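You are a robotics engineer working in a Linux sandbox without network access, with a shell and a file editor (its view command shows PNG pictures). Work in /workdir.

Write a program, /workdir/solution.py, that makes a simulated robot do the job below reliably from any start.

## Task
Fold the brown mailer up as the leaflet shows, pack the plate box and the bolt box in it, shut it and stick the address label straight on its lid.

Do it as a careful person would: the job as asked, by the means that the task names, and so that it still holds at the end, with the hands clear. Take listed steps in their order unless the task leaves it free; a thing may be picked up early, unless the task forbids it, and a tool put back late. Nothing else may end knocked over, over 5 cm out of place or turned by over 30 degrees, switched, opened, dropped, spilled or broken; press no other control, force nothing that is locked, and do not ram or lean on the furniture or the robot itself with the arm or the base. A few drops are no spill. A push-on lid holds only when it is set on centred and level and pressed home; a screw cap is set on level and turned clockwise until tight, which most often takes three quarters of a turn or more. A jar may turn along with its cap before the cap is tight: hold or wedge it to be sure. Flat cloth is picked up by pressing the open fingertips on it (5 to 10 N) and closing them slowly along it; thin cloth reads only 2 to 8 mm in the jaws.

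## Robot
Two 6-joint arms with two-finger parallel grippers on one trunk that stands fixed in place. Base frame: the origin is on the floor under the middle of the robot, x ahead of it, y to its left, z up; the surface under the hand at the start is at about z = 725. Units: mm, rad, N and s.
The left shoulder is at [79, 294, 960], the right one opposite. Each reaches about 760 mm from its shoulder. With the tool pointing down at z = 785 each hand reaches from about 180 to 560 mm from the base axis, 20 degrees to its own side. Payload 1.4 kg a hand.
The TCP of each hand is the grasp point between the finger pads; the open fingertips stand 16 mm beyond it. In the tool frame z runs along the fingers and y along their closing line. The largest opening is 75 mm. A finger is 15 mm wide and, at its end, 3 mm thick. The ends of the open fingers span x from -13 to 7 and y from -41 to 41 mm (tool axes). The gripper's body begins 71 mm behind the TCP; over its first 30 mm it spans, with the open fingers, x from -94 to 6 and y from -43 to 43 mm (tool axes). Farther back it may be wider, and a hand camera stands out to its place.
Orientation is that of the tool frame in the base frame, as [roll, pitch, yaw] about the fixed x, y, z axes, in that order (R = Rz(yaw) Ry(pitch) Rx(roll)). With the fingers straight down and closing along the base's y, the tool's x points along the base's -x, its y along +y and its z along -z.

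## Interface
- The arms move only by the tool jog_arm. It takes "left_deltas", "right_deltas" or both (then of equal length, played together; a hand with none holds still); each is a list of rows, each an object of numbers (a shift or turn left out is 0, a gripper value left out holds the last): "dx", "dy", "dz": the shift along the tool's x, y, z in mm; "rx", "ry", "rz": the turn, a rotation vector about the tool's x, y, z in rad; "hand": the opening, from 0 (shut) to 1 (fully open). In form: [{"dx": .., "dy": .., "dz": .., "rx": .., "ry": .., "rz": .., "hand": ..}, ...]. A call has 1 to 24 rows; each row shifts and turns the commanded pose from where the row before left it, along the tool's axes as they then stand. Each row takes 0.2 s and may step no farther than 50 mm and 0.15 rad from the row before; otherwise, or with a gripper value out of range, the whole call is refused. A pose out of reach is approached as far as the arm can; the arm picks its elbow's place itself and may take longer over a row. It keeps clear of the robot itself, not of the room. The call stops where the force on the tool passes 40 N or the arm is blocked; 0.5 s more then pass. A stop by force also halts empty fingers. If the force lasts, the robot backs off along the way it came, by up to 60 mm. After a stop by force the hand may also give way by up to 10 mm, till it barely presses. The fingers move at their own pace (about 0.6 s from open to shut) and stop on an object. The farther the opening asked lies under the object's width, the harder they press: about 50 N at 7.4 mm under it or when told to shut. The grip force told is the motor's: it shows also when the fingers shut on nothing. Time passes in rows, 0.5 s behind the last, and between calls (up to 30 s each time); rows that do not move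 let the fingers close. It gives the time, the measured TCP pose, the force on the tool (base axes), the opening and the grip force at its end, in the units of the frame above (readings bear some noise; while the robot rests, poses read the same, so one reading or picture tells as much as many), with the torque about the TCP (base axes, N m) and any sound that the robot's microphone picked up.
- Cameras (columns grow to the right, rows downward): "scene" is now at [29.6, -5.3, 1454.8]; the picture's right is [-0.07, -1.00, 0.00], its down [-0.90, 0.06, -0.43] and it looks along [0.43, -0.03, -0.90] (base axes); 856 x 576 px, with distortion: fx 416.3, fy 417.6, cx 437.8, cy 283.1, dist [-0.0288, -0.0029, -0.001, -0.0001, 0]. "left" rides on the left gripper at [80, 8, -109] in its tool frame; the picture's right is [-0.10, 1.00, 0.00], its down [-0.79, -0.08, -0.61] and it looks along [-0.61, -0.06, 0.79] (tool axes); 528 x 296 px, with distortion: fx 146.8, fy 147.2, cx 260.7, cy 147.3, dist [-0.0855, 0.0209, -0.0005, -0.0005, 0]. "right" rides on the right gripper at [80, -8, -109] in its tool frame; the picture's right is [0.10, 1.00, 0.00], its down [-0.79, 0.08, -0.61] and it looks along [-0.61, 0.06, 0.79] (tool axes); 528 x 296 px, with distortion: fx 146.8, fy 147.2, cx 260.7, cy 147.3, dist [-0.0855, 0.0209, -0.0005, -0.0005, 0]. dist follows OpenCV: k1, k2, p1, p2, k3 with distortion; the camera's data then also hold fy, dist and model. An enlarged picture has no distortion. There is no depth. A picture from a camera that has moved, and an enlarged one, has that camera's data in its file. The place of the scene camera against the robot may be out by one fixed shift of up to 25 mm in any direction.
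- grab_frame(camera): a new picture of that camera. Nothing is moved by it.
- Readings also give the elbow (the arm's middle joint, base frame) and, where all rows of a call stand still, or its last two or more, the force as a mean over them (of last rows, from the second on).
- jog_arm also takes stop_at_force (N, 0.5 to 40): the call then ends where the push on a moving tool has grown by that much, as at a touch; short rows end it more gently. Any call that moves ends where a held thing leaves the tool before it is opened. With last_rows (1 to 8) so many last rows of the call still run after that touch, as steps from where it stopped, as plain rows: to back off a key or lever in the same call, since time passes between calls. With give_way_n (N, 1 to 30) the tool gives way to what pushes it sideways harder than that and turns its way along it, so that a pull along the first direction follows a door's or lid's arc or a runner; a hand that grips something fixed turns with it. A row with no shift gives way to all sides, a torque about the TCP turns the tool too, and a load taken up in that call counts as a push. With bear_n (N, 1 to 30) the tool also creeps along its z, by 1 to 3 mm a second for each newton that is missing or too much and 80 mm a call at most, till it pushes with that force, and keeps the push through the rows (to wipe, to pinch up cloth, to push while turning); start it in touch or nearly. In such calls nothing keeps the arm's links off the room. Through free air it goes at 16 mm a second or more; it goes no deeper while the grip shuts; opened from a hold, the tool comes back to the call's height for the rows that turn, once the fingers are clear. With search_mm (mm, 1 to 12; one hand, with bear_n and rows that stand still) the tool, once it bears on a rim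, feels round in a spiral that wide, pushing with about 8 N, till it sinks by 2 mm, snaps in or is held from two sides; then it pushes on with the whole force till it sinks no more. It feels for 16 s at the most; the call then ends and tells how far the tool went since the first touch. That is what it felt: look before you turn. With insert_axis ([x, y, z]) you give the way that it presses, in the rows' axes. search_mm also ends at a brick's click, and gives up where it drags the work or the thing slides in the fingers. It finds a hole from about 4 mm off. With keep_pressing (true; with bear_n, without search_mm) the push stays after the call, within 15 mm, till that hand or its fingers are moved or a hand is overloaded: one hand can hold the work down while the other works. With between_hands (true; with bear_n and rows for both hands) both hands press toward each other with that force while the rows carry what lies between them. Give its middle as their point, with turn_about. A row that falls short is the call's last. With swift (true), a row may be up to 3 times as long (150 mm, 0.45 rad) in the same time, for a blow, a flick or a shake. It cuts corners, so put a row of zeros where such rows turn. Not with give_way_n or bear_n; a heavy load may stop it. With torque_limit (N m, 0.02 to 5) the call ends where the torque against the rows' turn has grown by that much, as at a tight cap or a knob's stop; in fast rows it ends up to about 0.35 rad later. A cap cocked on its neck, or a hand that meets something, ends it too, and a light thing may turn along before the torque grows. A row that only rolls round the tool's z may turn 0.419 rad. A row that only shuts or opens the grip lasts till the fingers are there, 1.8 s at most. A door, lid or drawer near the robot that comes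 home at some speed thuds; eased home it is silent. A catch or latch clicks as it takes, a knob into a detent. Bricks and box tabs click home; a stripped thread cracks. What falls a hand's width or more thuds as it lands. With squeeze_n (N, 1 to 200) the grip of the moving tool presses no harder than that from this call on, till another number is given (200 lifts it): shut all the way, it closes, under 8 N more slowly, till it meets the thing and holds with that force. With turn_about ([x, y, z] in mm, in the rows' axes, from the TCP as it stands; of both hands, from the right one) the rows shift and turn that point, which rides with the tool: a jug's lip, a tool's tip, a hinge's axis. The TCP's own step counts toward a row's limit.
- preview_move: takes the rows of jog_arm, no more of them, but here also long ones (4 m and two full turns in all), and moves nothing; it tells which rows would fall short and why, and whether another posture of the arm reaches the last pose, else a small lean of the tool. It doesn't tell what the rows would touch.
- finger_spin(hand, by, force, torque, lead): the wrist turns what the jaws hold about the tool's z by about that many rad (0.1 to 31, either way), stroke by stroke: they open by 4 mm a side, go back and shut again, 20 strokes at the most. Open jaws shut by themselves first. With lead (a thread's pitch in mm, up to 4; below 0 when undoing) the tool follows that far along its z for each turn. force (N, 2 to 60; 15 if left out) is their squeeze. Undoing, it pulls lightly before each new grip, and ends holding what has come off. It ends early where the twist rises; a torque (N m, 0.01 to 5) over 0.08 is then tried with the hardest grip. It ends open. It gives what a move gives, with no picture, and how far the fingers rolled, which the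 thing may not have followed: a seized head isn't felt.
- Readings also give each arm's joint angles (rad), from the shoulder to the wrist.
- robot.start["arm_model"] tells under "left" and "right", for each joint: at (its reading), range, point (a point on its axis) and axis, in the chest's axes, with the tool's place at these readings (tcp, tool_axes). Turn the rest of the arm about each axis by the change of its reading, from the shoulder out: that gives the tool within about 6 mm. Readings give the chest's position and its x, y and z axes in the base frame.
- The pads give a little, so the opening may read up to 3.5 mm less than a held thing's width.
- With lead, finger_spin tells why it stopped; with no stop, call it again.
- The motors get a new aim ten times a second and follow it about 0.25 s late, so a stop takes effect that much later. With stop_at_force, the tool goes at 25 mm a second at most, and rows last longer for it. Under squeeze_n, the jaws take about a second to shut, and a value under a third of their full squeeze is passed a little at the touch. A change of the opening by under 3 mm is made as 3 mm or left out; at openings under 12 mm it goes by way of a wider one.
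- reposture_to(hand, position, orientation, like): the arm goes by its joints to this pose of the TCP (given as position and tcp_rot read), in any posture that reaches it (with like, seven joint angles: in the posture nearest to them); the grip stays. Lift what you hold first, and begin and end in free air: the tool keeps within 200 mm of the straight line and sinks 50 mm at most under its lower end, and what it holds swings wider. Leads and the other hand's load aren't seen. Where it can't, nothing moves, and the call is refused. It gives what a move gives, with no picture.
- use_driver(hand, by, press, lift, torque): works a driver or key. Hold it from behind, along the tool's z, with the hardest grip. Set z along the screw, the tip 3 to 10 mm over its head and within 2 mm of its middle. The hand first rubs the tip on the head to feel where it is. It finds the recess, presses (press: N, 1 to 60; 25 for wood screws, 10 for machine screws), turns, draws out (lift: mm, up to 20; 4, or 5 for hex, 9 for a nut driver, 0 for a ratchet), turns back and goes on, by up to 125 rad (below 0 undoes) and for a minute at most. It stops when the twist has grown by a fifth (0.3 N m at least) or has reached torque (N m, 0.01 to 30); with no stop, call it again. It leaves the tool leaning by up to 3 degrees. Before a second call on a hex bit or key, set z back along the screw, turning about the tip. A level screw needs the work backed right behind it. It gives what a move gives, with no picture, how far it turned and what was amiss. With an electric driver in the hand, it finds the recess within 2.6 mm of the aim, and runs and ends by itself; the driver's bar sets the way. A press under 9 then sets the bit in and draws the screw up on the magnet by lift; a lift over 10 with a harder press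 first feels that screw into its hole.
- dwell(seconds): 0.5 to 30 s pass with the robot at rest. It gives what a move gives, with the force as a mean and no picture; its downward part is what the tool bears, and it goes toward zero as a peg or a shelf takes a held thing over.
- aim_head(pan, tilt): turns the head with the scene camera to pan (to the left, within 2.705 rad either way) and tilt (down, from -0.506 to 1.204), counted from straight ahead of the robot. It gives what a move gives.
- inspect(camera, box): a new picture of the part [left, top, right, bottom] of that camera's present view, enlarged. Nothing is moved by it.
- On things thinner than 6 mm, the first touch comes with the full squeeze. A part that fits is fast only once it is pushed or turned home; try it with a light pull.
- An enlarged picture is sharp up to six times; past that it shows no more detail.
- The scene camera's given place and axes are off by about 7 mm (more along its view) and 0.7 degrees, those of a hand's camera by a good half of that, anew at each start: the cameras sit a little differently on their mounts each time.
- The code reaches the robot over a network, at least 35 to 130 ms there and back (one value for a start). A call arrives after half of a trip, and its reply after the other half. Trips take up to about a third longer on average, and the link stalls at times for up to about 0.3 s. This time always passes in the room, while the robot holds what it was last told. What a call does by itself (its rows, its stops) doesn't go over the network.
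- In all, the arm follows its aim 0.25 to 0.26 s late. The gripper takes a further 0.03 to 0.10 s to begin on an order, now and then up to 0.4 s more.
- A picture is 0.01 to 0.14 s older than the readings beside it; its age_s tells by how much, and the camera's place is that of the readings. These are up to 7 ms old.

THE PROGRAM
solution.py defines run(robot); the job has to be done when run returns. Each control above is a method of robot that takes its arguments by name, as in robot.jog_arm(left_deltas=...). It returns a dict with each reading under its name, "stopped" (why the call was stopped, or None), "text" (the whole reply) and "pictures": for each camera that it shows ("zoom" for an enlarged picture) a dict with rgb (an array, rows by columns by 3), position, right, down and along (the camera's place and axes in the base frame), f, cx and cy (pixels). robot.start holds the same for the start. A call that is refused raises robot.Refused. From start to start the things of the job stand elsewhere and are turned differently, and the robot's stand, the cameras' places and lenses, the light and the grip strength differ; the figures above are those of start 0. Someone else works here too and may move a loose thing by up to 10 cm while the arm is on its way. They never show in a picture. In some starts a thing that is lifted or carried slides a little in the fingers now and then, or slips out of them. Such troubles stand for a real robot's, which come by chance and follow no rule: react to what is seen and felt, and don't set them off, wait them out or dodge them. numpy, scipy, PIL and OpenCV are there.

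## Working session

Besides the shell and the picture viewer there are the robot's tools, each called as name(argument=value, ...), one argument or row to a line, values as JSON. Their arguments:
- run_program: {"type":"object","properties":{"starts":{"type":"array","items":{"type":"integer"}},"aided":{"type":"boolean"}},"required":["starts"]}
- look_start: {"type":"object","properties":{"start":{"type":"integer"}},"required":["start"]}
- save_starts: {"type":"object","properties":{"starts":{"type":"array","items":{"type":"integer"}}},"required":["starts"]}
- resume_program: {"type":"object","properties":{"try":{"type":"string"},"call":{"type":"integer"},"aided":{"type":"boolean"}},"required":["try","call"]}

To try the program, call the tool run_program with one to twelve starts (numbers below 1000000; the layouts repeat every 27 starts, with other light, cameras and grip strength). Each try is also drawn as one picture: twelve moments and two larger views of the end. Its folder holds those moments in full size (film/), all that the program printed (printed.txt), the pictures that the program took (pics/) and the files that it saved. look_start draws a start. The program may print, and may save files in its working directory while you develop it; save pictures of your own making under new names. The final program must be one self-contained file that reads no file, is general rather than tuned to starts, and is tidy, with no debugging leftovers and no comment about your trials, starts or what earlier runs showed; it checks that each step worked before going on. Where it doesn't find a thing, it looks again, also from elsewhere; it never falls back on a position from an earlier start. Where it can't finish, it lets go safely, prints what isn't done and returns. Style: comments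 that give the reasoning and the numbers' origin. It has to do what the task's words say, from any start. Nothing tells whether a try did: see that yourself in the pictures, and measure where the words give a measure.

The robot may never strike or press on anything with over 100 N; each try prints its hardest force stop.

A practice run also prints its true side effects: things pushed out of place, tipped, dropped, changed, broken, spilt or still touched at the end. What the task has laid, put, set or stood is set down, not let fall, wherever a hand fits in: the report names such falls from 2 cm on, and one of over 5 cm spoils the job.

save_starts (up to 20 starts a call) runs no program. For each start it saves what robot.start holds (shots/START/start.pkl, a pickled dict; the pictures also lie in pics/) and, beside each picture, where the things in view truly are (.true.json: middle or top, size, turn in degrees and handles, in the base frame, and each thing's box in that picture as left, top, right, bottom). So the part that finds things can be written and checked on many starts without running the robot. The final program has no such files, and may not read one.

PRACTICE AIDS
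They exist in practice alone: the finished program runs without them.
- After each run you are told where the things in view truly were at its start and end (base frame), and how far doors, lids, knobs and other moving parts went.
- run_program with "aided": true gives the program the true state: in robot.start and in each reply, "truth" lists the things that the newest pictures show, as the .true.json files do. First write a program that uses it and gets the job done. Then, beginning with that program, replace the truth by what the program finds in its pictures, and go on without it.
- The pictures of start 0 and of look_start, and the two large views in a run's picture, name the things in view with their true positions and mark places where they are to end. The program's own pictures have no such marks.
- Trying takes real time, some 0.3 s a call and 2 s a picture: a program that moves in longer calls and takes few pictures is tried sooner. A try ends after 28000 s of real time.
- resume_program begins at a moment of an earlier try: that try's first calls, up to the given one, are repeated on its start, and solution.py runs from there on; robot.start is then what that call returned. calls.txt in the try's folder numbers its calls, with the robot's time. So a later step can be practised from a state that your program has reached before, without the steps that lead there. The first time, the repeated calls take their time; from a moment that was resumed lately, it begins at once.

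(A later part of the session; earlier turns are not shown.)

```bash
cd /workdir && cat src/m_job.py src/n_place.py
```

```text
# ---------------------------------------------------------------- the job

# Where fingertips may stand on the card: x from, to, y from, to.
BASE = (-100, 100, -58, 58)
FLAPS = {"left": (-168, -110, -58, 58), "right": (110, 168, -58, 58)}


def stack(aims):
    return np.array([a.tcp for a in aims]), np.array([a.R for a in aims])


def together(*works):
    return {hand: sum((work.get(hand, []) for work in works), []) for hand in HANDS if any(hand in work for work in works)}


def apart(a, b):
    """How far two frames differ (mm), with a degree as the 2 mm that it makes at the box's corners."""
    return np.linalg.norm(a.origin - b.origin) + 2 * abs(wrap(a.yaw - b.yaw))


def sweep(name, low, high, step=20):
    return [{name: angle} for angle in np.arange(low, high + 1, step)]


class Job:
    def __init__(self, robot):
        self.robot, self.rig = robot, Rig(robot)
        self.table, self.edge = 725.0, 0.0
        self.mailer, self.angles = None, dict.fromkeys(CREASES, np.float64(0))
        self.blocks, self.things = {}, {}
        self.holding, self.packed, self.peels = None, set(), []
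        self.scene, self.scene_error = robot.start["pictures"]["scene"], (np.eye(3), np.zeros(3))

    # ------------------------------------------------------------ looking

    def view(self, camera, points=None, hidden_by=None):
        """A new picture; with `points` an enlarged one of the part that shows them."""
        rig = self.rig
        error = self.scene_error if camera == "scene" else rig.camera_error(camera, rig.read(camera))
        balls = [rig.balls(h, rig.here(h)) for h in HANDS]
        balls = np.vstack([b[0] for b in balls]), np.concatenate([b[1] for b in balls])
        if points is None:
            picture = self.robot.grab_frame(camera=camera)["pictures"][camera]
            self.scene = picture if camera == "scene" else self.scene
        else:
            whole = View(self.scene, balls, error)
            pixels = whole.project(points)
            low, high = np.maximum(pixels.min(0) - 20, 0), np.minimum(pixels.max(0) + 20, whole.size - 1)
            picture = self.robot.inspect(camera=camera, box=[int(v) for v in (*low, *high)])["pictures"]["zoom"]
        return View(picture, balls, error, hidden_by)

    def search(self, view):
        """Searches the whole view for the mailer. Gives its place and the share of its outline that shows
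        there. A shut box looks the same either way round, so it is sought within 60 degrees of its last turn."""
        yaws = range(-180, 180, 4) if self.mailer is None else self.mailer.yaw + np.arange(-60, 61, 4)
        card = Card(locate_card(view, self.angles, self.table, yaws), self.angles)
        card, found, _ = fit_card([view], card, {"place": (15, 4), "camera": (3, 0.3)}, (8, 6, 4, 3, 3))
        self.note(f"search {share(found):.2f} {card.frame.origin} {card.frame.yaw:.0f}")
        return card.frame, share(found)

    def find_mailer(self):
        """Searches with the hands out of the way, and with the head turned otherwise if that is not enough."""
        for pan, tilt in ((0.08, 1.05), (0.08, 0.9), (-0.3, 1.05), (0.45, 1.05)):
            self.robot.aim_head(pan=pan, tilt=tilt)
            frame, matched = self.search(self.view("scene"))
            if matched > 0.5:
                self.mailer = frame
                return
        raise GiveUp("the mailer is not to be seen")

    def approach(self, hand, aim):
        """Takes the hand to an aim in the mailer's frame. A mailer that no hand holds may be moved meanwhile."""
        self.travel(hand, aim.placed(self.mailer))
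        if self.holding or self.dry:
            return
        view = self.view("scene")
        here = share(fit_card([view], Card(self.mailer, self.angles), {"place": (1.5, 0.5)}, (3, 3))[1])
        self.note(f"approach {here:.2f}")
        if here < 0.6:
            frame, there = self.search(view)
            if there > here + 0.15 and apart(frame, self.mailer) > 8:
                self.mailer = frame
                raise Blocked("the mailer has been moved")

    def look(self, *doubts, place=(6, 2)):
        """Measures the mailer anew. Each doubt is a list of shapes that some creases may have by now;
        `place` says how far (mm, degrees) it may have moved. Gives the share of its outline that was found."""
        region = self.mailer(np.vstack([card_points({**self.angles, **shape}) for shapes in ([{}], *doubts) for shape in shapes]))
        view = self.view("scene", np.vstack([region + 20 * way for way in np.r_[np.eye(3), -np.eye(3)][[0, 1, 3, 4]]]))
        slack = {"place": place, "camera": (0.7, 0.1), **{name: 2.5 for name in CREASES}}
        card, found, _ = fit_card([view], Card(self.mailer, self.angles), slack, (40, 30, 20, 12, 8, 5, 4, 4))
        for shapes in doubts:
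            card = likeliest(view, card, shapes)
        if doubts:
            card, found, _ = fit_card([view], card, {**slack, "place": (3, 1)}, (8, 5, 4, 4))
        self.note(f"look share {share(found):.2f} moved {self.mailer.local(card.frame.origin)[:2]} {card.frame.yaw - self.mailer.yaw:.1f}")
        self.shown(view, card, doubts)
        self.mailer, self.angles = card.frame, card.angles
        return share(found)

    def shown(self, view, card, doubts):
        pass

    def viewpoints(self, hand, count, seed):
        """Poses over the blank whose pictures show much of its outline, with the wrist as varied as can be."""
        random, tree, outline = np.random.default_rng(seed), self.obstacles(), self.mailer(card_points({}))
        options = []
        while len(options) < 150:
            R = pointing(random.uniform(-180, 180), random.uniform(0, 55), random.uniform(-180, 180))
            aim = Aim(self.mailer(random.uniform(-200, 200), random.uniform(-130, 250), random.uniform(60, 140)), R, 0)
            # The hand's camera sits 80 mm out and 109 mm back, and looks 38 degrees across the fingers.
            sight = unit(outline - aim.tcp - R @ vec(80, 0, -109)) @ R
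            shown = (np.abs(sight @ vec(0.79, 0, 0.61)) < 0.85 * (sight @ vec(-0.61, 0, 0.79))) & (sight[:, 0] > -0.85)
            if shown.mean() > 0.55 and self.reach(hand, [aim]) > 0.2 and self.clearance(hand, [aim], tree)[0] > 50:
                options.append(aim)
        joints = self.rig.arms[hand].solve(*stack(options))[0]
        chosen = [int(np.argmax([a.point[2] - 200 * a.R[2, 2] for a in options]))]
        while len(chosen) < count:
            chosen.append(np.linalg.norm(joints[:, None] - joints[chosen], axis=2).min(1).argmax())
        return [options[chosen[0]]] + [options[i] for i in sorted(chosen[1:], key=lambda i: joints[i, 5])]

    def calibrate(self, seed):
        """Lets each hand look at the flat blank and touch it. Tells whether the blank lay still meanwhile."""
        calibration, first = Calibration(self.rig, self.mailer), self.mailer
        for hand in HANDS:
            count = 0
            for aim in self.viewpoints(hand, 8, seed):
                self.travel(hand, aim)
                self.rig.wait(0.5)
                view = self.view(hand)
                _, found, covariance = fit_card([view], Card(self.mailer, {}), {"camera": (15, 5)}, (25, 25, 16, 12, 8, 5, 4, 3, 3))
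                if share(found) > 0.65:
                    misses = calibration.add_view(hand, view, covariance[-6:, -6:])
                    self.mailer, count = calibration.frame(), count + 1
            if count < 5:
                return False
            # Pictures leave some doubt how far the camera is behind the fingertips; a touch settles it.
            options = [Aim(p, pointing(0, 0, 180), 0) for p in self.mailer(card_points({}, ("base", "front", "back", "lid")))
                       if abs(self.mailer.local(p)[0]) < 80 and -100 < self.mailer.local(p)[1] < 220]
            spot = max(options, key=lambda a: self.reach(hand, [a])).moved(CARD / 2 * UP)
            self.travel(hand, spot.moved(25 * UP))
            self.rig.touch(hand, spot)
            misses = calibration.add_touch(hand)
            self.mailer = calibration.frame()
            self.let_go(hand)
            self.park()
        if apart(self.search(self.view("scene"))[0], first) > 5:
            return False
        view = self.view("scene", self.mailer(card_points({})))
        found = fit_card([view], Card(self.mailer, {}), {"camera": (15, 1)}, (40, 30, 16, 12, 8, 5, 4, 3, 3))[1]
        self.scene_error = view.error()
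        self.note(f"calibrated misses {misses * 10} scene {share(found):.2f} {view.eye - view.told[0]} {calibration.found * 10}")
        return True

    # ------------------------------------------------------------ getting about

    def obstacles(self, card=True):
        clouds = list(self.things.values()) + ([self.mailer(card_points(self.angles))] if card and self.mailer is not None else [])
        return cKDTree(np.vstack(clouds + [np.zeros(3)]))

    def clearance(self, hand, aims, tree, table=True):
        """For each aim the arm's least distance from things, table, robot and other arm."""
        opening = self.rig.opening(hand) if aims[-1].opening is None else aims[-1].opening
        centres, radii = balls = arm_balls(self.rig.arms[hand], *stack(aims), opening)
        free = np.minimum(tree.query(centres)[0] - 3, centres[..., 2] - self.table + 20 * (not table)) - radii
        return np.minimum(free.min(-1), gap(balls, self.rig.balls(OTHER[hand])) - 15)

    def reach(self, hand, aims):
        return self.rig.margin(hand, *stack(aims)).min()

    def room(self, hand, aims, names):
        """How much room (mm) aims in the mailer's frame leave to things and to the named panels.
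        The distance from the arm's limits counts too, with 100 mm for a radian."""
        arm, aims = self.rig.arms[hand], [a.placed(self.mailer) for a in aims]
        tree = cKDTree(np.vstack([self.mailer(card_points(self.angles, names)), *self.things.values()]))
        commands = map(np.array, zip(*[arm.command(a) for a in aims]))
        balls = [arm_balls(arm, a.tcp, a.R, a.opening) for a in aims]
        free = min((tree.query(centres)[0] - radii).min() for centres, radii in balls)
        return min(free, 100 * self.reach(hand, aims), 100 * self.rig.margin(hand, *commands).min())

    def home(self, hand, aside=400):
        return Aim(vec(300, -SIDE[hand] * aside, self.table + 230), pointing(0, 10, 180), self.rig.aims[hand].opening)

    def park(self):
        """Takes the hands that hold nothing to the sides, where they hide nothing."""
        for hand in HANDS:
            if hand != self.holding:
                self.travel(hand, self.home(hand))

    def travel(self, hand, goal):
        """Takes a hand that is clear of everything to `goal`. Where something is in the way, three
        waypoints (near the start, halfway, near the goal) are shifted at random till it is passed."""
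        rig, random = self.rig, np.random.default_rng(0)
        if np.linalg.norm(goal.point - rig.aims[hand].point) < 1 and np.allclose(goal.R, rig.aims[hand].R):
            return
        tree = self.obstacles()
        start = Aim(rig.aims[hand].point, rig.aims[hand].R, goal.opening, at=rig.aims[hand].at)
        need = min(20, self.clearance(hand, [start, goal], tree).min() - 1)
        margin = min(0.06, self.reach(hand, [start, goal]) - 0.01)
        direct = rig.glide(hand, start, goal)
        anchors = start, direct[(len(direct) - 1) // 2], goal

        def rate(shifts):
            stops = [start] + [a.moved(shift) for a, shift in zip(anchors, shifts) if shift.any()] + [goal]
            path = [a for one, two in zip(stops, stops[1:]) for a in rig.glide(hand, one, two)]
            lack = np.maximum(need - self.clearance(hand, path, tree), 0) + 300 * np.maximum(margin - rig.margin(hand, *stack(path)), 0)
            return lack.sum() + 3 * lack.max() + 0.01 * np.abs(shifts).sum(), lack.max(), shifts, path
        best = rate(np.zeros((3, 3)))
        for attempt in range(400):
            if best[1] < 0.5 + attempt / 100:
                break
            change = random.normal((0, 0, 0.5), 1, (3, 3)) * random.choice((10, 30, 60)) * (random.random((3, 1)) < 0.6)
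            best = min(best, rate(best[2] * (random.random() > 0.1) + change), key=lambda option: option[0])
        self.note(f"travel {hand} attempt {attempt} lack {best[1]:.0f} need {need:.0f}")
        rig.go({hand: best[3]}, step=45, swing=0.145)

    def note(self, *text):
        pass

    # ------------------------------------------------------------ holding the card down

    def holder(self, hand, panel, cost, work=(), shapes=()):
        """The best way for `hand` to stand with both fingertips on the rectangle `panel` (mailer frame), and
        its score. It keeps clear of the other hand's aims `work` and of the card as it is and in all `shapes`.
        `cost` rates a spot in mm."""
        rig, (x0, x1, y0, y1), z = self.rig, panel, CARD
        options = []
        for stance, tilt, azimuth in itertools.product((62,), (0, 12, 24, 36), range(0, 360, 30)):
            for camera in (azimuth, azimuth + 180) if tilt else (azimuth,):
                R = pointing(azimuth, tilt, camera)
                dx, dy = np.abs(R[:2, 1]) * stance / 2 + 8
                if x1 - x0 > 2 * dx and y1 - y0 > 2 * dy:
                    options += [Aim((x, y, z), R, stance) for x in np.arange(x0 + dx, x1 - dx, 15)
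                                for y in np.linspace(y0 + dy, y1 - dy, 5)]
        price = np.array([0.1 * cost(*a.point[:2]) + 0.35 * np.degrees(np.arccos(-a.R[2, 2])) for a in options])
        tcp, R = stack(options)
        margin = np.minimum(rig.margin(hand, self.mailer(tcp), self.mailer.R @ R), (self.mailer(tcp)[:, 0] - self.edge - 25) / 100)
        other, work = rig.arms[OTHER[hand]], [a.placed(self.mailer) for a in work] + [rig.aims[OTHER[hand]]]
        poses = [pose for a in work for pose in ((a.tcp, a.R), other.true(*other.command(a)))]
        balls = arm_balls(other, *map(np.array, zip(*poses)), max(a.opening or 0 for a in work))
        worker = cKDTree(balls[0].reshape(-1, 3)), np.tile(balls[1], len(poses))
        cards = np.vstack([card_points({**self.angles, **shape}) for shape in ({}, *shapes)])
        tree = cKDTree(np.vstack([self.mailer(cards[cards[:, 2] > z + 7]), *self.things.values()]))
        best = -1e9, None, 0, 0
        for i in sorted(np.flatnonzero(margin > 0.15), key=lambda i: price[i]):
            if 20 - price[i] < best[0]:
                break
            aim = options[i].placed(self.mailer)
            centres, radii = rig.balls(hand, aim, aim.opening)
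            pressed = rig.arms[hand].command(aim.moved(0, force=-26 * UP))
            if rig.margin(hand, *pressed) < 0.08:
                continue
            distance, nearest = worker[0].query([centres, arm_balls(rig.arms[hand], *pressed, aim.opening)[0]], 12)
            between = ((distance - worker[1][nearest]).min((0, 2)) - radii).min() - 3
            free = (tree.query([centres, centres + 25 * UP])[0] - radii).min() - 5
            score = sum(min(room, 20) / 2 + 5 * min(room - 7, 0) for room in (between, free)) - price[i]
            if score > best[0]:
                best = score, options[i], free, between
        if best[1]:
            self.note(f"holder {hand} free {best[2]:.0f} apart {best[3]:.0f} at {best[1].point} z {best[1].R[:, 2] * 10} x {best[1].R[:, 0] * 10}")
        return best[:2]

    def hold(self, hand, *wishes, force=26):
        """Holds the card down; the wishes are those of `holder`."""
        stand = self.holder(hand, *wishes)[1]
        if stand is None:
            raise Blocked("no place to hold the card down")
        self.approach(hand, stand.moved(25 * UP))
        self.rig.press(hand, stand.placed(self.mailer), force)
        self.holding = hand

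    def let_go(self, hand, rise=30):
        aim, self.holding = self.rig.aims[hand], None
        self.rig.go({hand: [aim.moved(0), aim.moved(rise * UP)]}, step=15)

    # ------------------------------------------------------------ placing the mailer

    def space(self, frames):
        """How far (mm) the card would be from other things, and its base from the table's edge, at each frame."""
        outline = card_points(self.angles)[::5, None]
        distance = self.obstacles(card=False).query(frames(outline), distance_upper_bound=60)[0].min(0)
        corners = frames(np.array(list(itertools.product(BASE[:2], BASE[2:], [0])))[:, None])
        return np.minimum(np.minimum(distance, 60), corners[..., 0].min(0) - self.edge + 15)

    def rate(self, frames, work):
        """The room (mm; 100 for a radian from the arms' limits) that `work` would have with the mailer at each frame."""
        rig, things, card = self.rig, self.obstacles(card=False), cKDTree(card_points(self.angles))
        room = self.space(frames) + 5
        for hand in HANDS:
            arm = rig.arms[hand]
            if hand not in work and not self.side_closed('left'):
                # It will have to hold the base down, which it can to 620 mm from its first joint.
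                room = np.minimum(room, (620 - np.linalg.norm((frames(50 * SIDE[hand], 0, 0) - arm.foot)[:, :2], axis=1)) / 2)
            for step in work.get(hand, ()):
                live = np.flatnonzero(room > -15)
                aim = step.placed(frames[live])
                centres, radii = arm_balls(arm, aim.tcp, aim.R, step.opening)
                rooms = [room[live], 100 * rig.margin(hand, aim.tcp, aim.R), 100 * rig.margin(hand, *arm.command(aim)) + 4,
                         (things.query(centres, distance_upper_bound=80)[0] - radii).min(1),
                         (card.query(frames[live].local(np.swapaxes(centres[:, -LINKS:], 0, 1)), distance_upper_bound=80)[0].T - radii[-LINKS:]).min(1) + 10]
                if step.tcp[2] < 25 and step.force[2] < -5:
                    rooms.append(aim.tcp[:, 0] - self.edge - 25)
                room[live] = np.min(rooms, 0)
        return room

    def worth(self, frames, work):
        """The room for `work`, where more than 20 mm add little and less than 10 count threefold."""
        return np.interp(self.rate(frames, work), (-100, 10, 20, 35), (-320, 10, 20, 26))

    def best_place(self, work):
        """The best frame for `work` that is not needlessly far away: its score, its worth and the frame."""
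        x, y, yaw = np.reshape(np.meshgrid(range(340, 520, 15), range(-180, 290, 20), range(-130, -45, 8)), (3, -1))
        places = Frame(np.c_[x, y, 0 * x + self.table], yaw)
        worth = self.worth(places, together(work, self.handle()))
        scores = worth - 0.03 * np.linalg.norm(places.origin - self.mailer.origin, axis=1) - 0.08 * np.abs(wrap(yaw - self.mailer.yaw))
        return scores.max(), worth[scores.argmax()], places[scores.argmax()]

    def arrange(self, *works):
        """Moves the mailer, if need be, to where one of the `works` has room, and gives that work's number."""
        goal = None
        self.sight([name for name in SIZES if name in self.things])
        for count in range(7):
            here = np.array([self.worth(self.mailer[None], work)[0] for work in works])
            if here.max() < 14 and goal is None:
                _, best, goal = max(map(self.best_place, works), key=lambda option: option[0])
            if goal is None or here.max() > min(best - 4, 14) - 2 * count:
                break
            self.note(f"arrange from {self.mailer.origin[:2]} {self.mailer.yaw:.0f} worth {here} to {goal.origin[:2]} {goal.yaw:.0f} worth {best:.0f}")
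            try:
                (self.drag if self.handle() else self.slide)(self.route(goal))
            except Blocked as reason:
                self.note(f"BLOCKED arrange: {reason}")
                self.recover()
            self.review(place=(10, 4))
        self.note(f"arranged {self.mailer.origin[:2]} {self.mailer.yaw:.0f} worth {here}")
        if here.max() < -15:
            raise Blocked("there is no room")
        return int(here.argmax())

    def handle(self):
        """The pinch on a wall by which the box can be dragged, as work; none if it has to be slid."""
        if self.holding and self.rig.aims[self.holding].opening < 10:
            return {self.holding: [self.rig.aims[self.holding].placed(self.mailer.inverse())]}
        return {"right": [front_grip()]} if all(map(self.side_closed, HANDS)) and self.bent("lid") < 45 else {}

    def bent(self, *creases):
        return sum(self.angles.get(name, 0.0) for name in creases)

    def side_closed(self, hand):
        return self.bent(f"{hand} outer") > 78 and self.bent(f"{hand} outer", f"{hand} top", f"{hand} inner") > 250

    def route(self, goal):
        """Frames that lead the mailer to `goal` past the other things. It may turn either way round."""
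        start, best = self.mailer, (np.inf,)
        shifts = np.array(list(itertools.product(range(-120, 121, 15), range(-120, 121, 15), [0])), float)
        links = (np.linalg.norm(shifts[:, None] - shifts, axis=-1) / 10) ** 2
        spin = wrap(goal.yaw - start.yaw)
        for angle in [spin] + [spin - 360 * np.sign(spin)] * int(abs(spin) > 90):
            parts = np.linspace(0, 1, int(max(abs(angle) / 10, np.linalg.norm(goal.origin - start.origin) / 25)) + 3)
            stations = [Frame(start.origin + (goal.origin - start.origin) * t + shifts, np.full(len(shifts), start.yaw + angle * t)) for t in parts]
            costs = [np.maximum(20 - self.space(f), 0) ** 2 + np.maximum(f.origin[:, 0] - 530, 0) ** 2 / 10 + 4 for f in stations]
            costs[0] = costs[-1] = np.where(shifts.any(1), np.inf, 0)
            chain, cost = cheapest_chain(costs, links)
            best = min(best, (cost, [f[i] for f, i in zip(stations, chain)]), key=lambda b: b[0])
        self.note(f"route cost {best[0]:.0f} space {min(self.space(f[None])[0] for f in best[1]):.0f}")
        return best[1]

    def footholds(self, hand, stroke):
        """The best ways for a shut fingertip to stand on level card while the mailer goes through the frames
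        `stroke`. For each its room (mm), its spot in the mailer's frame, and its aims as one array."""
        rig, poses, spots = self.rig, panel_poses(self.angles), []
        for name, (R, t) in poses.items():
            low, high = SAMPLES[name].min(0) + 22, SAMPLES[name].max(0) - 22
            if abs(R[2, 2]) > cos(4) and (low < high)[:2].all() and "wing" not in name:
                spots += [R @ vec(x, y, 0) + t + CARD / 2 * UP for x in (low[0], high[0]) for y in (low[1], high[1])]
        cards, things, options = card_points(self.angles), self.obstacles(card=False), []
        ways = [(0, 0), (0, 15), (0, 30)] + [(SIDE[hand] * a, t) for a in (45, 90) for t in (15, 30)]
        for spot in spots:
            raised, best = cKDTree(np.vstack([cards[cards[:, 2] > spot[2] + 7], 999 * UP])), (-np.inf,)
            for (azimuth, tilt), camera in itertools.product(ways, (0, 180)):
                R = pointing(azimuth, tilt, azimuth + camera)
                aim = Aim(stroke(spot), np.tile(R, (len(stroke.yaw), 1, 1)), 0)
                room = min(100 * rig.margin(hand, aim.tcp, aim.R).min(), aim.point[:, 0].min() - self.edge - 15, 25)
                if room - tilt / 6 > max(best[0], 0):
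                    centres, radii = rig.balls(hand, aim, 0)
                    free = np.minimum(things.query(centres)[0], raised.query(stroke.local(np.swapaxes(centres, 0, 1)))[0].T)
                    best = max(best, (min(room, (free - radii).min()) - tilt / 6, spot, aim), key=lambda b: b[0])
            options += [best] * int(best[0] > 2)
        return options

    def slide(self, frames):
        """Draws the mailer along `frames`, or the first of them, by a fingertip of each hand. One hand could
        not turn it, since the card rubs on the table as far out as its panels reach."""
        rig, pair = self.rig, None
        self.release()
        self.park()
        for count in (12, 8, 5, 3, 2):
            stroke = Frame([f.origin for f in frames[:count]], [f.yaw for f in frames[:count]])
            worth = lambda left, right: min(left[0], right[0], 15) + min(np.linalg.norm(left[1] - right[1]), 280) / 8
            pairs = sorted(itertools.product(*[self.footholds(h, stroke) for h in HANDS]), key=lambda p: -worth(*p))
            between = lambda left, right: gap(rig.balls("left", left[2], 0), rig.balls("right", right[2], 0)).min()
            pair = next((p for p in pairs[:150] if worth(*p) > 24 and between(*p) > 45), None)
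            if pair:
                break
        else:
            raise Blocked("the mailer is out of reach")
        self.note(f"slide {len(stroke.yaw)} of {len(frames)} worth {worth(*pair):.0f}", *[f"{p[0]:.0f} {p[1][:2]} {p[2].R[0, :, 2] * 10}" for p in pair])
        ways = {hand: [Aim(point, aim.R[0], 0) for point in aim.point] for hand, (_, _, aim) in zip(HANDS, pair)}
        self.travel("left", ways["left"][0].moved(25 * UP))
        self.approach("right", ways["right"][0].moved(25 * UP).placed(self.mailer.inverse()))
        self.draw(ways)
        self.mailer = stroke[-1]
        self.park()

    def draw(self, ways, force=11):
        """Stands each hand of {hand: aims} on its first aim, and draws what lies under it along the others."""
        rig = self.rig
        for hand, way in ways.items():
            rig.press(hand, way[0], force)
        # The friction on the table, about 0.35, bends the soft arms back: it is fed forward, and what
        # they still lag is made up for on the way.
        bias, last = {hand: np.zeros(3) for hand in ways}, len(ways["left"]) - 1
        lag = lambda hand, k: (ways[hand][k].point - rig.tip(hand, ways[hand][k].at)) * (1 - UP)
        for k in [*range(1, last), last, last, last]:
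            ahead = {hand: lag(hand, k) for hand in ways}
            if k == last and max(map(np.linalg.norm, ahead.values())) < 3:
                break
            rig.go({hand: ways[hand][k].moved(bias[hand], force=force * (0.35 * way / (np.linalg.norm(way) + 2) - UP))
                    for hand, way in ahead.items()}, step=12)
            for hand in ways:
                bias[hand] = np.clip(0.8 * bias[hand] + 0.6 * lag(hand, k) * (not self.dry), -25, 25)
        self.note("slid", *[f"miss {lag(h, -1)} bias {bias[h]}" for h in ways])
        # Bent arms would shoot the load on as they lift.
        rest = {hand: rig.here(hand, way[0].at).moved(0, 0) for hand, way in ways.items()}
        rig.go({hand: [aim.moved(0, force=-force * UP), aim, aim.moved(30 * UP)] for hand, aim in rest.items()}, step=15)

    def drag(self, frames):
        """Moves the box along `frames` by the wall that a hand holds."""
        self.park()
        self.hold_front()
        rig, hand = self.rig, self.holding
        held = rig.aims[hand]
        grip = rig.here(hand, held.at).moved(0, held.opening, -3 * UP).placed(self.mailer.inverse())
        rig.go({hand: [grip.placed(frame) for frame in frames]}, step=15, swing=0.06)
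        rig.go({hand: rig.aims[hand].moved(0, force=held.force)}, step=8)
        self.mailer = frames[-1]

    # ------------------------------------------------------------ folding

    def play(self, hand, aims, **options):
        """Plays aims given in the mailer's frame. A hand that holds the card down leans against their push."""
        paths = {hand: [a.placed(self.mailer) for a in aims]}
        if self.holding == OTHER[hand]:
            stand = self.rig.aims[self.holding]
            paths[self.holding] = [stand.moved(0, force=stand.force * UP - 0.7 * a.force * (1 - UP))
                                   for a in paths[hand]]
        self.rig.go(paths, **options)
```

```bash
cd /workdir && cat src/s_steps.py whole.py devlayer.py; cat S L build.sh
```

```text
    # ------------------------------------------------------------ the steps and their checks

    def recover(self):
        """Opens the hands a little, backs them out along their fingers and upwards, and parks them."""
        for tries_left in (2, 1, 0):
            try:
                for hand in sorted(HANDS, key=lambda h: h == self.holding):
                    here = self.rig.here(hand).moved(0, min(self.rig.opening(hand) + 14, OPEN))
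                    ways = [[here.moved(-back * here.R[:, 2]), here.moved(up * UP - back * here.R[:, 2])]
                            for back, up in ((35, 45), (35, 15), (10, 45), (0, 30))]
                    if here.point[2] < self.table + 260 and np.linalg.norm(here.point - self.home(hand).point) > 40:
                        way = max(ways, key=lambda way: min(self.reach(hand, way), 0.03))
                        self.rig.go({hand: [here] * 3 + way}, step=12, squeeze_n=200)
                self.holding = None
                self.park()
                return
            except Blocked as reason:
                self.note(f"BLOCKED recover: {reason}")
                if not tries_left:
                    raise GiveUp("an arm is stuck") from None

    def review(self, *doubts, place=(6, 2)):
        """Measures the mailer anew, and searches for it if it is not where it was."""
        before = self.mailer, self.angles
        matched = self.look(*doubts, place=place)
        if matched < 0.6:
            self.release()
            self.park()
            options = [(matched, self.mailer, self.angles)]
            for shapes in itertools.product(*[(shapes[0], shapes[len(shapes) // 2], shapes[-1]) for shapes in doubts[:1]]):
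                self.mailer, self.angles = before[0], {**before[1], **dict(*shapes)}
                self.mailer = self.search(self.view("scene"))[0]
                options.append((self.look(*doubts, place=(15, 4)), self.mailer, self.angles))
                if options[-1][0] > 0.7:
                    break
            _, self.mailer, self.angles = max(options, key=lambda option: option[0])

    def ensure(self, what, done, step, *doubts, tries=4):
        """Takes `step` till a look at the mailer shows that it is `done`."""
        for count in range(tries + 1):
            if done():
                return
            if count == tries:
                raise GiveUp(what)
            self.begun(what, count)
            try:
                step()
                self.park()
            except Blocked as reason:
                self.note(f"BLOCKED {what}: {reason}")
                self.trace("blocked", "left")
                self.recover()
            self.review(*doubts)

    def begun(self, what, count):
        pass

    def get_ready(self):
        for seed in (1, 2, 3):
            self.park()
            self.find_mailer()
            self.note_room()
            if self.calibrate(seed):
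                self.look()
                self.note_room()
                return
        raise GiveUp("the hands' cameras do not show the mailer")

    def note_room(self):
        view = self.view("scene")
        self.edge, self.things["leaflet"] = locate_edge(view, self.table), locate_leaflet(view, self.table)
        self.survey(list(SIZES))
        self.park()

    def fold_walls(self):
        within = lambda low, high, *creases: lambda: low <= self.bent(*creases) <= high
        # The inner side walls can be pried only while nothing else stands in the hand's way.
        for hand in HANDS:
            inner = f"{hand} inner"
            pries = [Pry(hand, crease(inner, {}), 61, way * AWAY, lean) for lean in (22, 40) for way in (1, -1)]
            self.ensure(f"the {hand} side does not come off the table", within(11, 70, f"{hand} top", inner),
                        lambda: self.start_flap(inner, pries), sweep(inner, -10, 30))
        pries = [Pry(hand, crease("front", {}, x=SIDE[hand] * 45), 62, vec(-SIDE[hand], 0, 0), 35) for hand in HANDS]
        self.ensure("the front wall does not come off the table", within(11, 110, "front"),
                    lambda: self.start_flap("front", pries), sweep("front", 0, 40))
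        self.ensure("the front wall does not stand", within(66, 110, "front"), self.fold_front, sweep("front", 0, 100, 10))
        moves = [BackFold(hand) for hand in HANDS]
        move = max(moves, key=lambda move: sum(self.best_place(work)[0] for work in (move.pry.work, move.work)))
        wing = f"{move.hand} wing"
        self.ensure("the lid does not come off the table", within(11, 70, wing), lambda: self.start_flap(wing, [move.pry]), sweep(wing, 0, 40))
        self.ensure("the back wall does not stand", within(66, 110, "back"), lambda: self.fold_back(move),
                    sweep("back", 0, 100, 10), sweep(wing, -20, 40), *[sweep(f"{hand} back ear", -40, 20) for hand in HANDS])

    def fold_side(self, hand):
        within = lambda low, high, *creases: lambda: low <= self.bent(*creases) <= high
        move, wing = SideRoll(hand), f"{hand} wing"
        self.arrange(together(move.work, move.ear, self.handle() or move.stand))
        for wall in ("back", "front"):
            ear = f"{hand} {wall} ear"
            self.ensure(f"the {ear} is not folded in", within(72, 115, ear), lambda: self.fold_ear(hand, wall),
                        sweep(ear, -40, 120), sweep(wall, 60, 100, 10), sweep(wing, -20, 60))
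        for wall in ("back", "front"):
            self.ensure(f"the {wall} wall has sunk", within(73, 115, wall), lambda: self.right_wall(hand, wall), sweep(wall, 60, 100, 10), sweep(wing, -20, 60))
        self.ensure(f"the {wing} is in the way", within(-40, 14, wing), lambda: self.flatten_wing(hand), sweep(wing, -20, 60))
        if not self.handle():
            self.release()
        self.ensure(f"the {hand} side wall is not locked", lambda: self.side_closed(hand), lambda: self.close_side(move),
                    [move.shape(up, over) for up, over in ((0, 20), (25, 40), (50, 40), (50, 70), (50, 100), (70, 140))],
                    *[sweep(wall, 70, 100, 10) for wall in ("back", "front")])

    def pack_boxes(self):
        for name in ("plate box", "bolt box"):
            self.ensure(f"the {name} is not packed", lambda: self.stowed(name), lambda: self.pack(name), tries=5)

    def shut(self):
        """Shuts the box at a place where the label can be laid on it too."""
        for hand in HANDS:
            wing = f"{hand} wing"
            self.ensure(f"the {wing} is not folded in", lambda: 78 <= self.bent(wing) <= 110, lambda: self.fold_wing(hand), sweep(wing, -20, 120))
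        shutting = together(TuckFold(self.angles).work, LidFold({**self.angles, "tuck": 68}).work, {"right": [front_grip()]})
        self.arrange(*[together(shutting, grip.work) for grip in self.label_grips()])
        self.ensure("the tuck is not folded", lambda: self.bent("tuck") > 50, self.fold_tuck, sweep("lid", -30, 30, 10), sweep("tuck", 0, 100))
        self.ensure("the lid is not shut", lambda: self.bent("lid") > 70, self.fold_lid, sweep("lid", 0, 90, 10))
        self.press_lid()

    def press_lid(self):
        self.ensure("the lid does not stay shut", lambda: self.bent("lid") > 86, lambda: self.dab([vec(0, -35, 64)], 11), sweep("lid", 60, 90, 10))

    def label(self):
        self.ensure("the label is not on the lid", self.labelled, self.stick_label, tries=5)
        label, pressed = self.blocks["label"], []
        spots = [self.mailer.local(label(x, y, 0)) for y in (25, 0, -25) for x in (-30, 0, 30)]
        self.ensure("the label is not pressed on", lambda: pressed, lambda: pressed.append(self.dab(spots, 11)), sweep("lid", 70, 90, 10))
        self.press_lid()
        self.survey(["label"])
        # Straight, to a careful eye, is within 5 degrees.
        if abs(wrap(self.blocks["label"].yaw - self.mailer.yaw)) > 5:
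            raise GiveUp("the label does not lie straight")
@guarded
def run(robot):
    job = begin(robot); TRACE[0] = 0; WATCH[:] = ['plate box', 'bolt box', 'address label']
    job.get_ready()
    job.fold_walls()
    for hand in HANDS: job.fold_side(hand)
    job.pack_boxes()
    job.shut()
    job.label()
    job.snap('done')

# ================= development layer =================
import os, sys, json, pickle, time
sys.path.insert(0, '/workdir')
import dev
from dev import log
np.set_printoptions(precision=0, suppress=True, linewidth=200)
Job.dry = 'DRY' in os.environ
TRUTH = {}
SHORT = {'front wall': 'front', 'back wall': 'back', 'outer wall': 'outer', 'wall top': 'top', 'inner wall': 'inner', 'lid wing': 'wing', 'tuck flap': 'tuck'}
def pname(n):
    n = n.replace('brown mailer ', '')
    for a, b in SHORT.items(): n = n.replace(a, b)
    return n
def sname(n): return pname(n).replace('left ', 'L').replace('right ', 'R').replace('front ear', 'fe').replace('back ear', 'be')
class Counted:
    def __init__(s, robot): s._r = robot; s.n = 0; s.start = robot.start; s.Refused = robot.Refused; s.take(robot.start)
    def take(s, r):
        for t in r.get('truth') or []: TRUTH[t['name']] = t
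        if r.get('truth'): LAST[0] = r['truth']
        if 'zoom' in (r.get('pictures') or {}): PICS[0] = r['pictures']['zoom']
    def __getattr__(s, k):
        f = getattr(s._r, k)
        def g(*a, **kw):
            r = f(*a, **kw); s.n += 1; s.take(r); return r
        return g
VERB = [0]
_jog = Rig.jog
def jog(s, **kw):
    _jog(s, **kw); r = s.reading
    extra = [l for l in r['text'].split('\n') if l and not l.startswith(('left_', 'right_', 'chest', 'time', 'head', 'left joints', 'right joints'))]
    extra = [e for e in extra if not e.startswith('stops so far')]
    if extra: log(f"{r['time_s']:.0f}s", *[e[:200] for e in extra])
Rig.jog = jog
_go = Rig.go
def go(s, paths, **kw):
    ln = sys._getframe(1); ln = ln.f_back if ln.f_code.co_name in ('play', 'touch', 'press') else ln
    where = f"{ln.f_code.co_name}:{ln.f_lineno}"
    if Job.dry:
        for h, path in paths.items():
            path = path if isinstance(path, list) else [path]
            m = s.margin(h, *stack(path)).min()
            cm = [s.arms[h].command(a) for a in path]
            mc = s.margin(h, np.array([c[0] for c in cm]), np.array([c[1] for c in cm])).min()
            g = min(gap(arm_balls(s.arms[h], *c, a.opening or 0), arm_balls(s.arms[OTHER[h]], *s.commanded[OTHER[h]], s.opening(OTHER[h]))) for a, c in zip(path, cm)) if h == list(paths)[0] else 99
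            if min(m, mc) < 0.08 or g < 15: log('WARN', where, h, f'margin {m:.2f} cmd {mc:.2f} gap {g:.0f}')
    if Job.dry and JOB.mailer is not None and ln.f_code.co_name != 'travel':
        for h, path in paths.items():
            if h == JOB.holding: continue
            path = path if isinstance(path, list) else [path]
            for a in path:
                c, r = s.balls(h, a, a.opening if a.opening is not None else s.opening(h)); far = np.linalg.norm(c - a.point, axis=1) > 50
                for n, cloud in JOB.things.items():
                    d = (cKDTree(cloud).query(c)[0] - r).min()
                    if d < 10: log('NEAR', where, h, n, f'{d:.0f}', JOB.mailer.local(a.point))
                for n in PANELS:
                    d = (cKDTree(JOB.mailer(card_points(JOB.angles, [n]))).query(c[far])[0] - r[far]).min()
                    if d < 6: log('NEAR', where, h, n, f'{d:.0f}', JOB.mailer.local(a.point))
    _go(s, paths, **kw)
    if VERB[0]:
        log(f"{s.reading['time_s']:.0f}s {where}", *[f"{h[0]} e{JOB.mailer.R.T @ (s.tip(h, s.aims[h].at) - s.aims[h].point)} F{JOB.mailer.R.T @ s.force(h)} w{s.opening(h):.0f}" + (f" lag{s.commanded[h][0] - s.read(h)[0]}{np.degrees(rotvec(s.commanded[h][1] @ s.read(h)[1].T))} q{np.degrees(s.reading[h + '_joint angles'])}" if VERB[0] > 1 else '') for h in paths if h != JOB.holding])
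Rig.go = go
def note(s, *t): log('  ', *t)
Job.note = note
STRIP = []; DEC = [0]; ONLY = ['']
def addstrip(rgb, tag):
    im = cv2.resize(np.ascontiguousarray(rgb[:, :, ::-1]), (480, 323), interpolation=cv2.INTER_AREA)
    im = (255 * (im / 255.) ** 0.7).astype('uint8'); cv2.putText(im, f'{len(STRIP)} {tag}', (5, 22), 0, 0.7, (0, 255, 255), 2); STRIP.append(im)
    k = (len(STRIP) - 1) // 12 * 12; L = STRIP[k:]; L = L + [im * 0] * (-len(L) % 4)
    cv2.imwrite(f'strip{k // 12}.jpg', np.vstack([np.hstack(L[i:i + 4]) for i in range(0, len(L), 4)]))
def snap(s, tag='', at=(0, 0, 50), half=120, cam='scene', box=None):
    if s.dry: return
    if cam == 'scene':
        if not hasattr(s, '_scene'): s._scene = s.robot.grab_frame(camera='scene')['pictures']['scene']
        u, v = dev.project(s._scene, s.mailer(*at))[0]; hv = half * 576 / 856
        u = np.clip(u, half, 856 - half); v = np.clip(v, hv, 575 - hv); box = [u - half, v - hv, u + half, v + hv]
    r = s.robot.inspect(camera=cam, box=[int(b) for b in box]) if box is not None else s.robot.grab_frame(camera=cam)
    addstrip(r['pictures']['zoom' if box is not None else cam]['rgb'], tag); tr = r.get('truth') or []
    log(f"SNAP {len(STRIP) - 1} {s.rig.reading['time_s']:.0f}s {tag}:", *sorted(f"{sname(t['name'])}={t['now']:.{DEC[0]}f}" for t in tr if 'now' in t and abs(t['now']) > 1.5 and re.search(ONLY[0], t['name'])),
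        *[f"| {t['centre']} yaw {t['yaw']:.0f} tilt {t['tilt']}" for t in tr if t['name'] == 'brown mailer'],
        *[f"| {t['name'][:5]} {Frame(TRUTH['brown mailer']['centre'], TRUTH['brown mailer']['yaw']).local(t['centre'])} {wrap(2 * (t['yaw'] - TRUTH['brown mailer']['yaw'])) / 2:.1f} t{t.get('tilt')}" for t in tr if t['name'] in WATCH])
WATCH = []
Job.snap = snap
def block(centre, yaw, size):
    g = np.meshgrid(*[np.linspace(-a / 2, a / 2, int(a / 12) + 2) for a in size])
    return Frame(centre, yaw)(np.stack(g, -1).reshape(-1, 3))
def true_look(s, fresh=True):
    if s.dry and s.mailer is not None: return
    if fresh and not s.dry: s.robot.grab_frame(camera='scene')
    t = TRUTH['brown mailer']; s.mailer = Frame([*t['centre'][:2], 725.], t['yaw'])
    for k in ('plate box', 'bolt box'):
        if k in TRUTH: t = TRUTH[k]; s.things[k] = block(t['centre'], t['yaw'], t['size'])
    if 'address label' in TRUTH and 'feeder' not in s.things:
        t = TRUTH['address label']; f = Frame([*t['centre'][:2], 762], t['yaw'])
        s.things['feeder'] = np.vstack([block(f(0, 46, 0), f.yaw, (120, 118, 75)), block(f(0, 0, 38), f.yaw, (90, 75, 1))])
    for n, t in TRUTH.items():
        if 'now' in t: s.angles[pname(n)] = t['now']
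def shift(job, hand, spot, goal, n=8):
    a = job.mailer
    job.slide(hand, spot, [Frame(a.origin + (goal.origin - a.origin) * t, a.yaw + wrap(goal.yaw - a.yaw) * t) for t in np.linspace(0, 1, n)[1:]])
def begin(robot, state=None):
    global JOB
    robot = Counted(robot); robot.start = dict(robot.start)
    if 'arm_model' not in robot.start: robot.start['arm_model'] = pickle.load(open('/workdir/shots/0/start.pkl', 'rb'))['arm_model']
    if 'scene' not in robot.start.get('pictures', {}) or 'left' not in robot.start['pictures']: robot.start['pictures'] = pickle.load(open('/workdir/shots/0/start.pkl', 'rb'))['pictures']
    JOB = job = Job(robot); job.base_calls = 0; job.gauge = None
    if state:
        d = pickle.load(open(state, 'rb'))
        job.rig.commanded = d['cmd']; job.rig.aims = {h: Aim(*a) for h, a in d['aims'].items()}; job.mailer = Frame(*d['mailer']); job.angles = d['angles']; job.things = d['things']; job.blocks = {k: Block(*v) for k, v in d.get('blocks', {}).items()}; job.base_calls = d['n']; job.holding = d.get('holding'); job.edge = d.get('edge', 0); job.packed = d.get('packed', set()); job.peels = []
        for h, e in d.get('errors', {}).items(): job.rig.arms[h].errors = e
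        job.scene_error = d.get('scene_error', job.scene_error); job.scene = d.get('scene', job.scene); job.rig.mounts = d.get('mounts', job.rig.mounts); job.gauge = d.get('gauge')
        for k, v in d['truth'].items(): TRUTH.setdefault(k, v)
        if Job.dry: robot._r.set(d['cmd'], d['open'])
    return job
def mark(job, name, quiet=False):
    n = job.base_calls + job.robot.n
    pickle.dump(dict(cmd=job.rig.commanded, aims={h: (a.point, a.R, a.opening, a.force, a.at) for h, a in job.rig.aims.items()}, mailer=(job.mailer.origin, job.mailer.yaw),
                     angles=job.angles, things=job.things, blocks={k: (b.centre, b.R, b.size) for k, b in job.blocks.items()}, n=n, holding=job.holding, edge=job.edge, packed=job.packed, errors={h: job.rig.arms[h].errors for h in HANDS}, scene_error=job.scene_error, scene=job.scene, mounts=job.rig.mounts, gauge=job.gauge, truth=TRUTH, open={h: job.rig.opening(h) for h in HANDS}), open(f'{name}.pkl', 'wb'))
    open('marks.txt', 'a').write(f'{name} {n}\n')
def overlay(job, view, card, tag=''):
    im = np.ascontiguousarray(view.rgb.astype('uint8')); k = 960 / im.shape[1]; im = cv2.resize(im, None, fx=k, fy=k, interpolation=cv2.INTER_CUBIC)
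    keep, points, pixels, normals, on = card.rim(view)
    for p, o in zip(pixels, on): cv2.circle(im, tuple(np.round(((p + .5) * k - .5) * 8).astype(int)), 12, (0, 0, 255) if o else (255, 0, 0), -1, cv2.LINE_AA, 3)
    addstrip(im, tag)
LOOKS = [0]
def shown(job, view, card, doubts):
    T = {pname(t['name']): t['now'] for t in LAST[0] if 'now' in t}
    if SHOW[0] > 1 or (SHOW[0] and doubts): overlay(job, view, card, job.what)
    log('      true/seen', *[f"{sname(n)}={T[n]:.0f}/{card.angles[n]:.0f}{'!' if abs(T[n] - card.angles[n]) > 9 else ''}" for n in sorted(T) if abs(T[n] - job.told.get(n, 0)) > 2.5 or abs(T[n] - card.angles[n]) > 9],
        *[f"| err {card.frame.origin[:2] - t['centre'][:2]} {wrap(card.frame.yaw - t['yaw']):.1f}" for t in LAST[0] if t['name'] == 'brown mailer'])
    job.told = {**job.told, **T}; LOOKS[0] += 1
    pickle.dump(dict(png=cv2.imencode('.png', PICS[0]['rgb'])[1], pic={k: v for k, v in PICS[0].items() if k != 'rgb'}, balls=view.balls, error=job.scene_error, mailer=(job.mailer.origin, job.mailer.yaw),
                     prior=job.angles, doubts=doubts, truth=T, what=job.what, place=[(t['centre'], t['yaw']) for t in LAST[0] if t['name'] == 'brown mailer']), open(f'look{LOOKS[0]:02d}.pkl', 'wb'))
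Job.told = {}; Job.what = ''; PICS = [None]
def begun(job, what, count):
    job.what = re.sub('^the | is not| does not', '', what)[:22]
    log(f"== {job.rig.reading['time_s']:.0f}s {job.what}{' RETRY' * bool(count)}")
    if not count and not job.dry: mark(job, re.sub(' ', '_', job.what), quiet=True)
Job.begun = begun
SHOW = [1]; LAST = [[]]
Job.shown = shown
_look = Job.look
Job.look = lambda s, *a, **k: 1.0 if s.dry else _look(s, *a, **k)
def true_things(job):
    m, a = job.mailer, dict(job.angles); job.mailer = None; true_look(job, False)
    if m is not None: job.mailer, job.angles = m, a
def tr(job, tag, hand='left', cam=True):
    r = job.rig.reading
    tag = f"{tag} w{r[hand + '_gripper_width']:.0f} F{job.mailer.R.T @ job.rig.force(hand)}"
    if cam: job.snap(tag, cam=hand, box=[170, 90, 360, 218])
    else: job.snap(tag)

TRACE = [1]
Job.trace = lambda job, tag, hand: tr(job, tag, hand, TRACE[0] == 2) if TRACE[0] else None
if Job.dry:
    _pose = Rig.pose
    Rig.pose = lambda s, h: (s.aims[h].tcp, s.aims[h].R) if hasattr(s, 'aims') else _pose(s, h)
def home(job): job.park()
def guarded(f):
    def run(robot):
        if Job.dry: return f(robot)
        t0 = time.time()
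        try: f(robot)
        except Exception as e:
            import traceback
            log('CRASH', repr(e)[:200], *[f'{t.name}:{t.lineno}' for t in traceback.extract_tb(e.__traceback__)][1:])
            try: JOB.snap('crash')
            except Exception: pass
        log(f'END real {time.time() - t0:.0f}s cpu {time.process_time():.0f}s sim {JOB.rig.reading["time_s"]:.0f}s calls {JOB.robot.n}')
    return run

def seen_block(job, view, block):
    if not SHOW[0] or job.dry: return
    im = np.ascontiguousarray(view.rgb.astype('uint8')); k = 960 / im.shape[1]; im = cv2.resize(im, None, fx=k, fy=k, interpolation=cv2.INTER_CUBIC)
    for p in block.rim(view)[1]: cv2.circle(im, tuple(np.round(((p + .5) * k - .5) * 8).astype(int)), 12, (255, 0, 0), -1, cv2.LINE_AA, 3)
    addstrip(im, 'block')
Job.seen_block = seen_block
if Job.dry:
    fit_block = lambda view, name, block, *a: (block, 1.0, 1.0)
    def dry_sight(job, names):
        for n in names:
            t = TRUTH['address label' if n == 'label' else n]
            if n not in job.blocks: job.remember(n, Block(t['centre'], yawed(t['yaw']), SIZES[n]))
            if n == 'label' and n not in job.things: job.remember(n, Block(job.mailer(LABEL_SPOT), job.mailer.R, SIZES[n]))
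        return []
    Job.sight = dry_sight
    def dry_find(job):
        t = TRUTH['brown mailer']; job.mailer = Frame([*t['centre'][:2], 725.], t['yaw'])
    Job.find_mailer = dry_find
    Job.calibrate = lambda job, seed: True
    _edge = locate_edge
    def locate_leaflet(view, z):
        e = _edge(view, z); f = TRUTH['address label']['centre']; y1 = np.clip(f[1] + 250, -150, 50)
        P = np.array([(e + 440, y, z + h) for y in np.arange(y1 - 420, y1, 10) for h in (0, 40, 80)] + [(x, y1, z + h) for x in np.arange(e + 440, 900, 10) for h in (0, 40, 80)])
        return P[cKDTree(JOB.mailer(card_points({}))).query(P)[0] > 25]
#!/usr/bin/env python3
# ./S 107 : short summary of all runs with that number
import sys,glob,re
for d in sorted(glob.glob(f'/workdir/runs/{sys.argv[1]}_*'),key=lambda d:int(d.split('start')[-1])):
    try: L=open(d+'/log.txt').read().split('\n')
    except Exception: print(d,'no log'); continue
    out=[]; step=''
    for l in L:
        l=re.sub(r' +',' ',l.replace('. ',' ').replace('.]',']')).strip()
        if l.startswith('=='):
            step=' '.join(l.split()[1:6])
            if 'RETRY' in l: out.append('R:'+l[3:-6])
        elif 'BLOCKED' in l: out.append(f'B@{step.split(" ")[0]}:'+l.split(': ',1)[-1][:60] if ': ' in l else l)
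        elif l.startswith(('CRASH','END')): out.append(l[:150])
        elif l.startswith('SNAP') and ('done' in l or 'crash' in l): out.append(re.sub(r'[LR](be|fe|inner|outer|top)=(8[4-9]|9[0-6]) ','',l)[:260])
        elif re.search('thud|crack|fell',l): out.append(l[:80])
    print(d.split('/')[-1],'|',' ; '.join(out))
#!/bin/bash
# ./L [lines] [run dir]
cd /workdir; d=${2:-$(ls -dt runs/*/ | head -1)}; d=$(ls -d $d runs/$d* 2>/dev/null | head -1)
grep -v '^ *travel' $d/log.txt | sed 's/, 72[0-9].0. yaw//; s/ tilt 0//; s/\. / /g; s/  */ /g; s/; the commanded pose is now the measured one//' | grep -vE "${X:-^\$}" | cut -c1-${W:-200} | tail -${1:-60}
#!/bin/bash
# ./build.sh exp.py : core + dev layer + experiment -> solution.py
cd /workdir; cat src/[a-y]_*.py > core.py
if [ -n "$1" ]; then cat core.py devlayer.py $1 > solution.py; else cat core.py src/z_*.py > solution.py; fi
```

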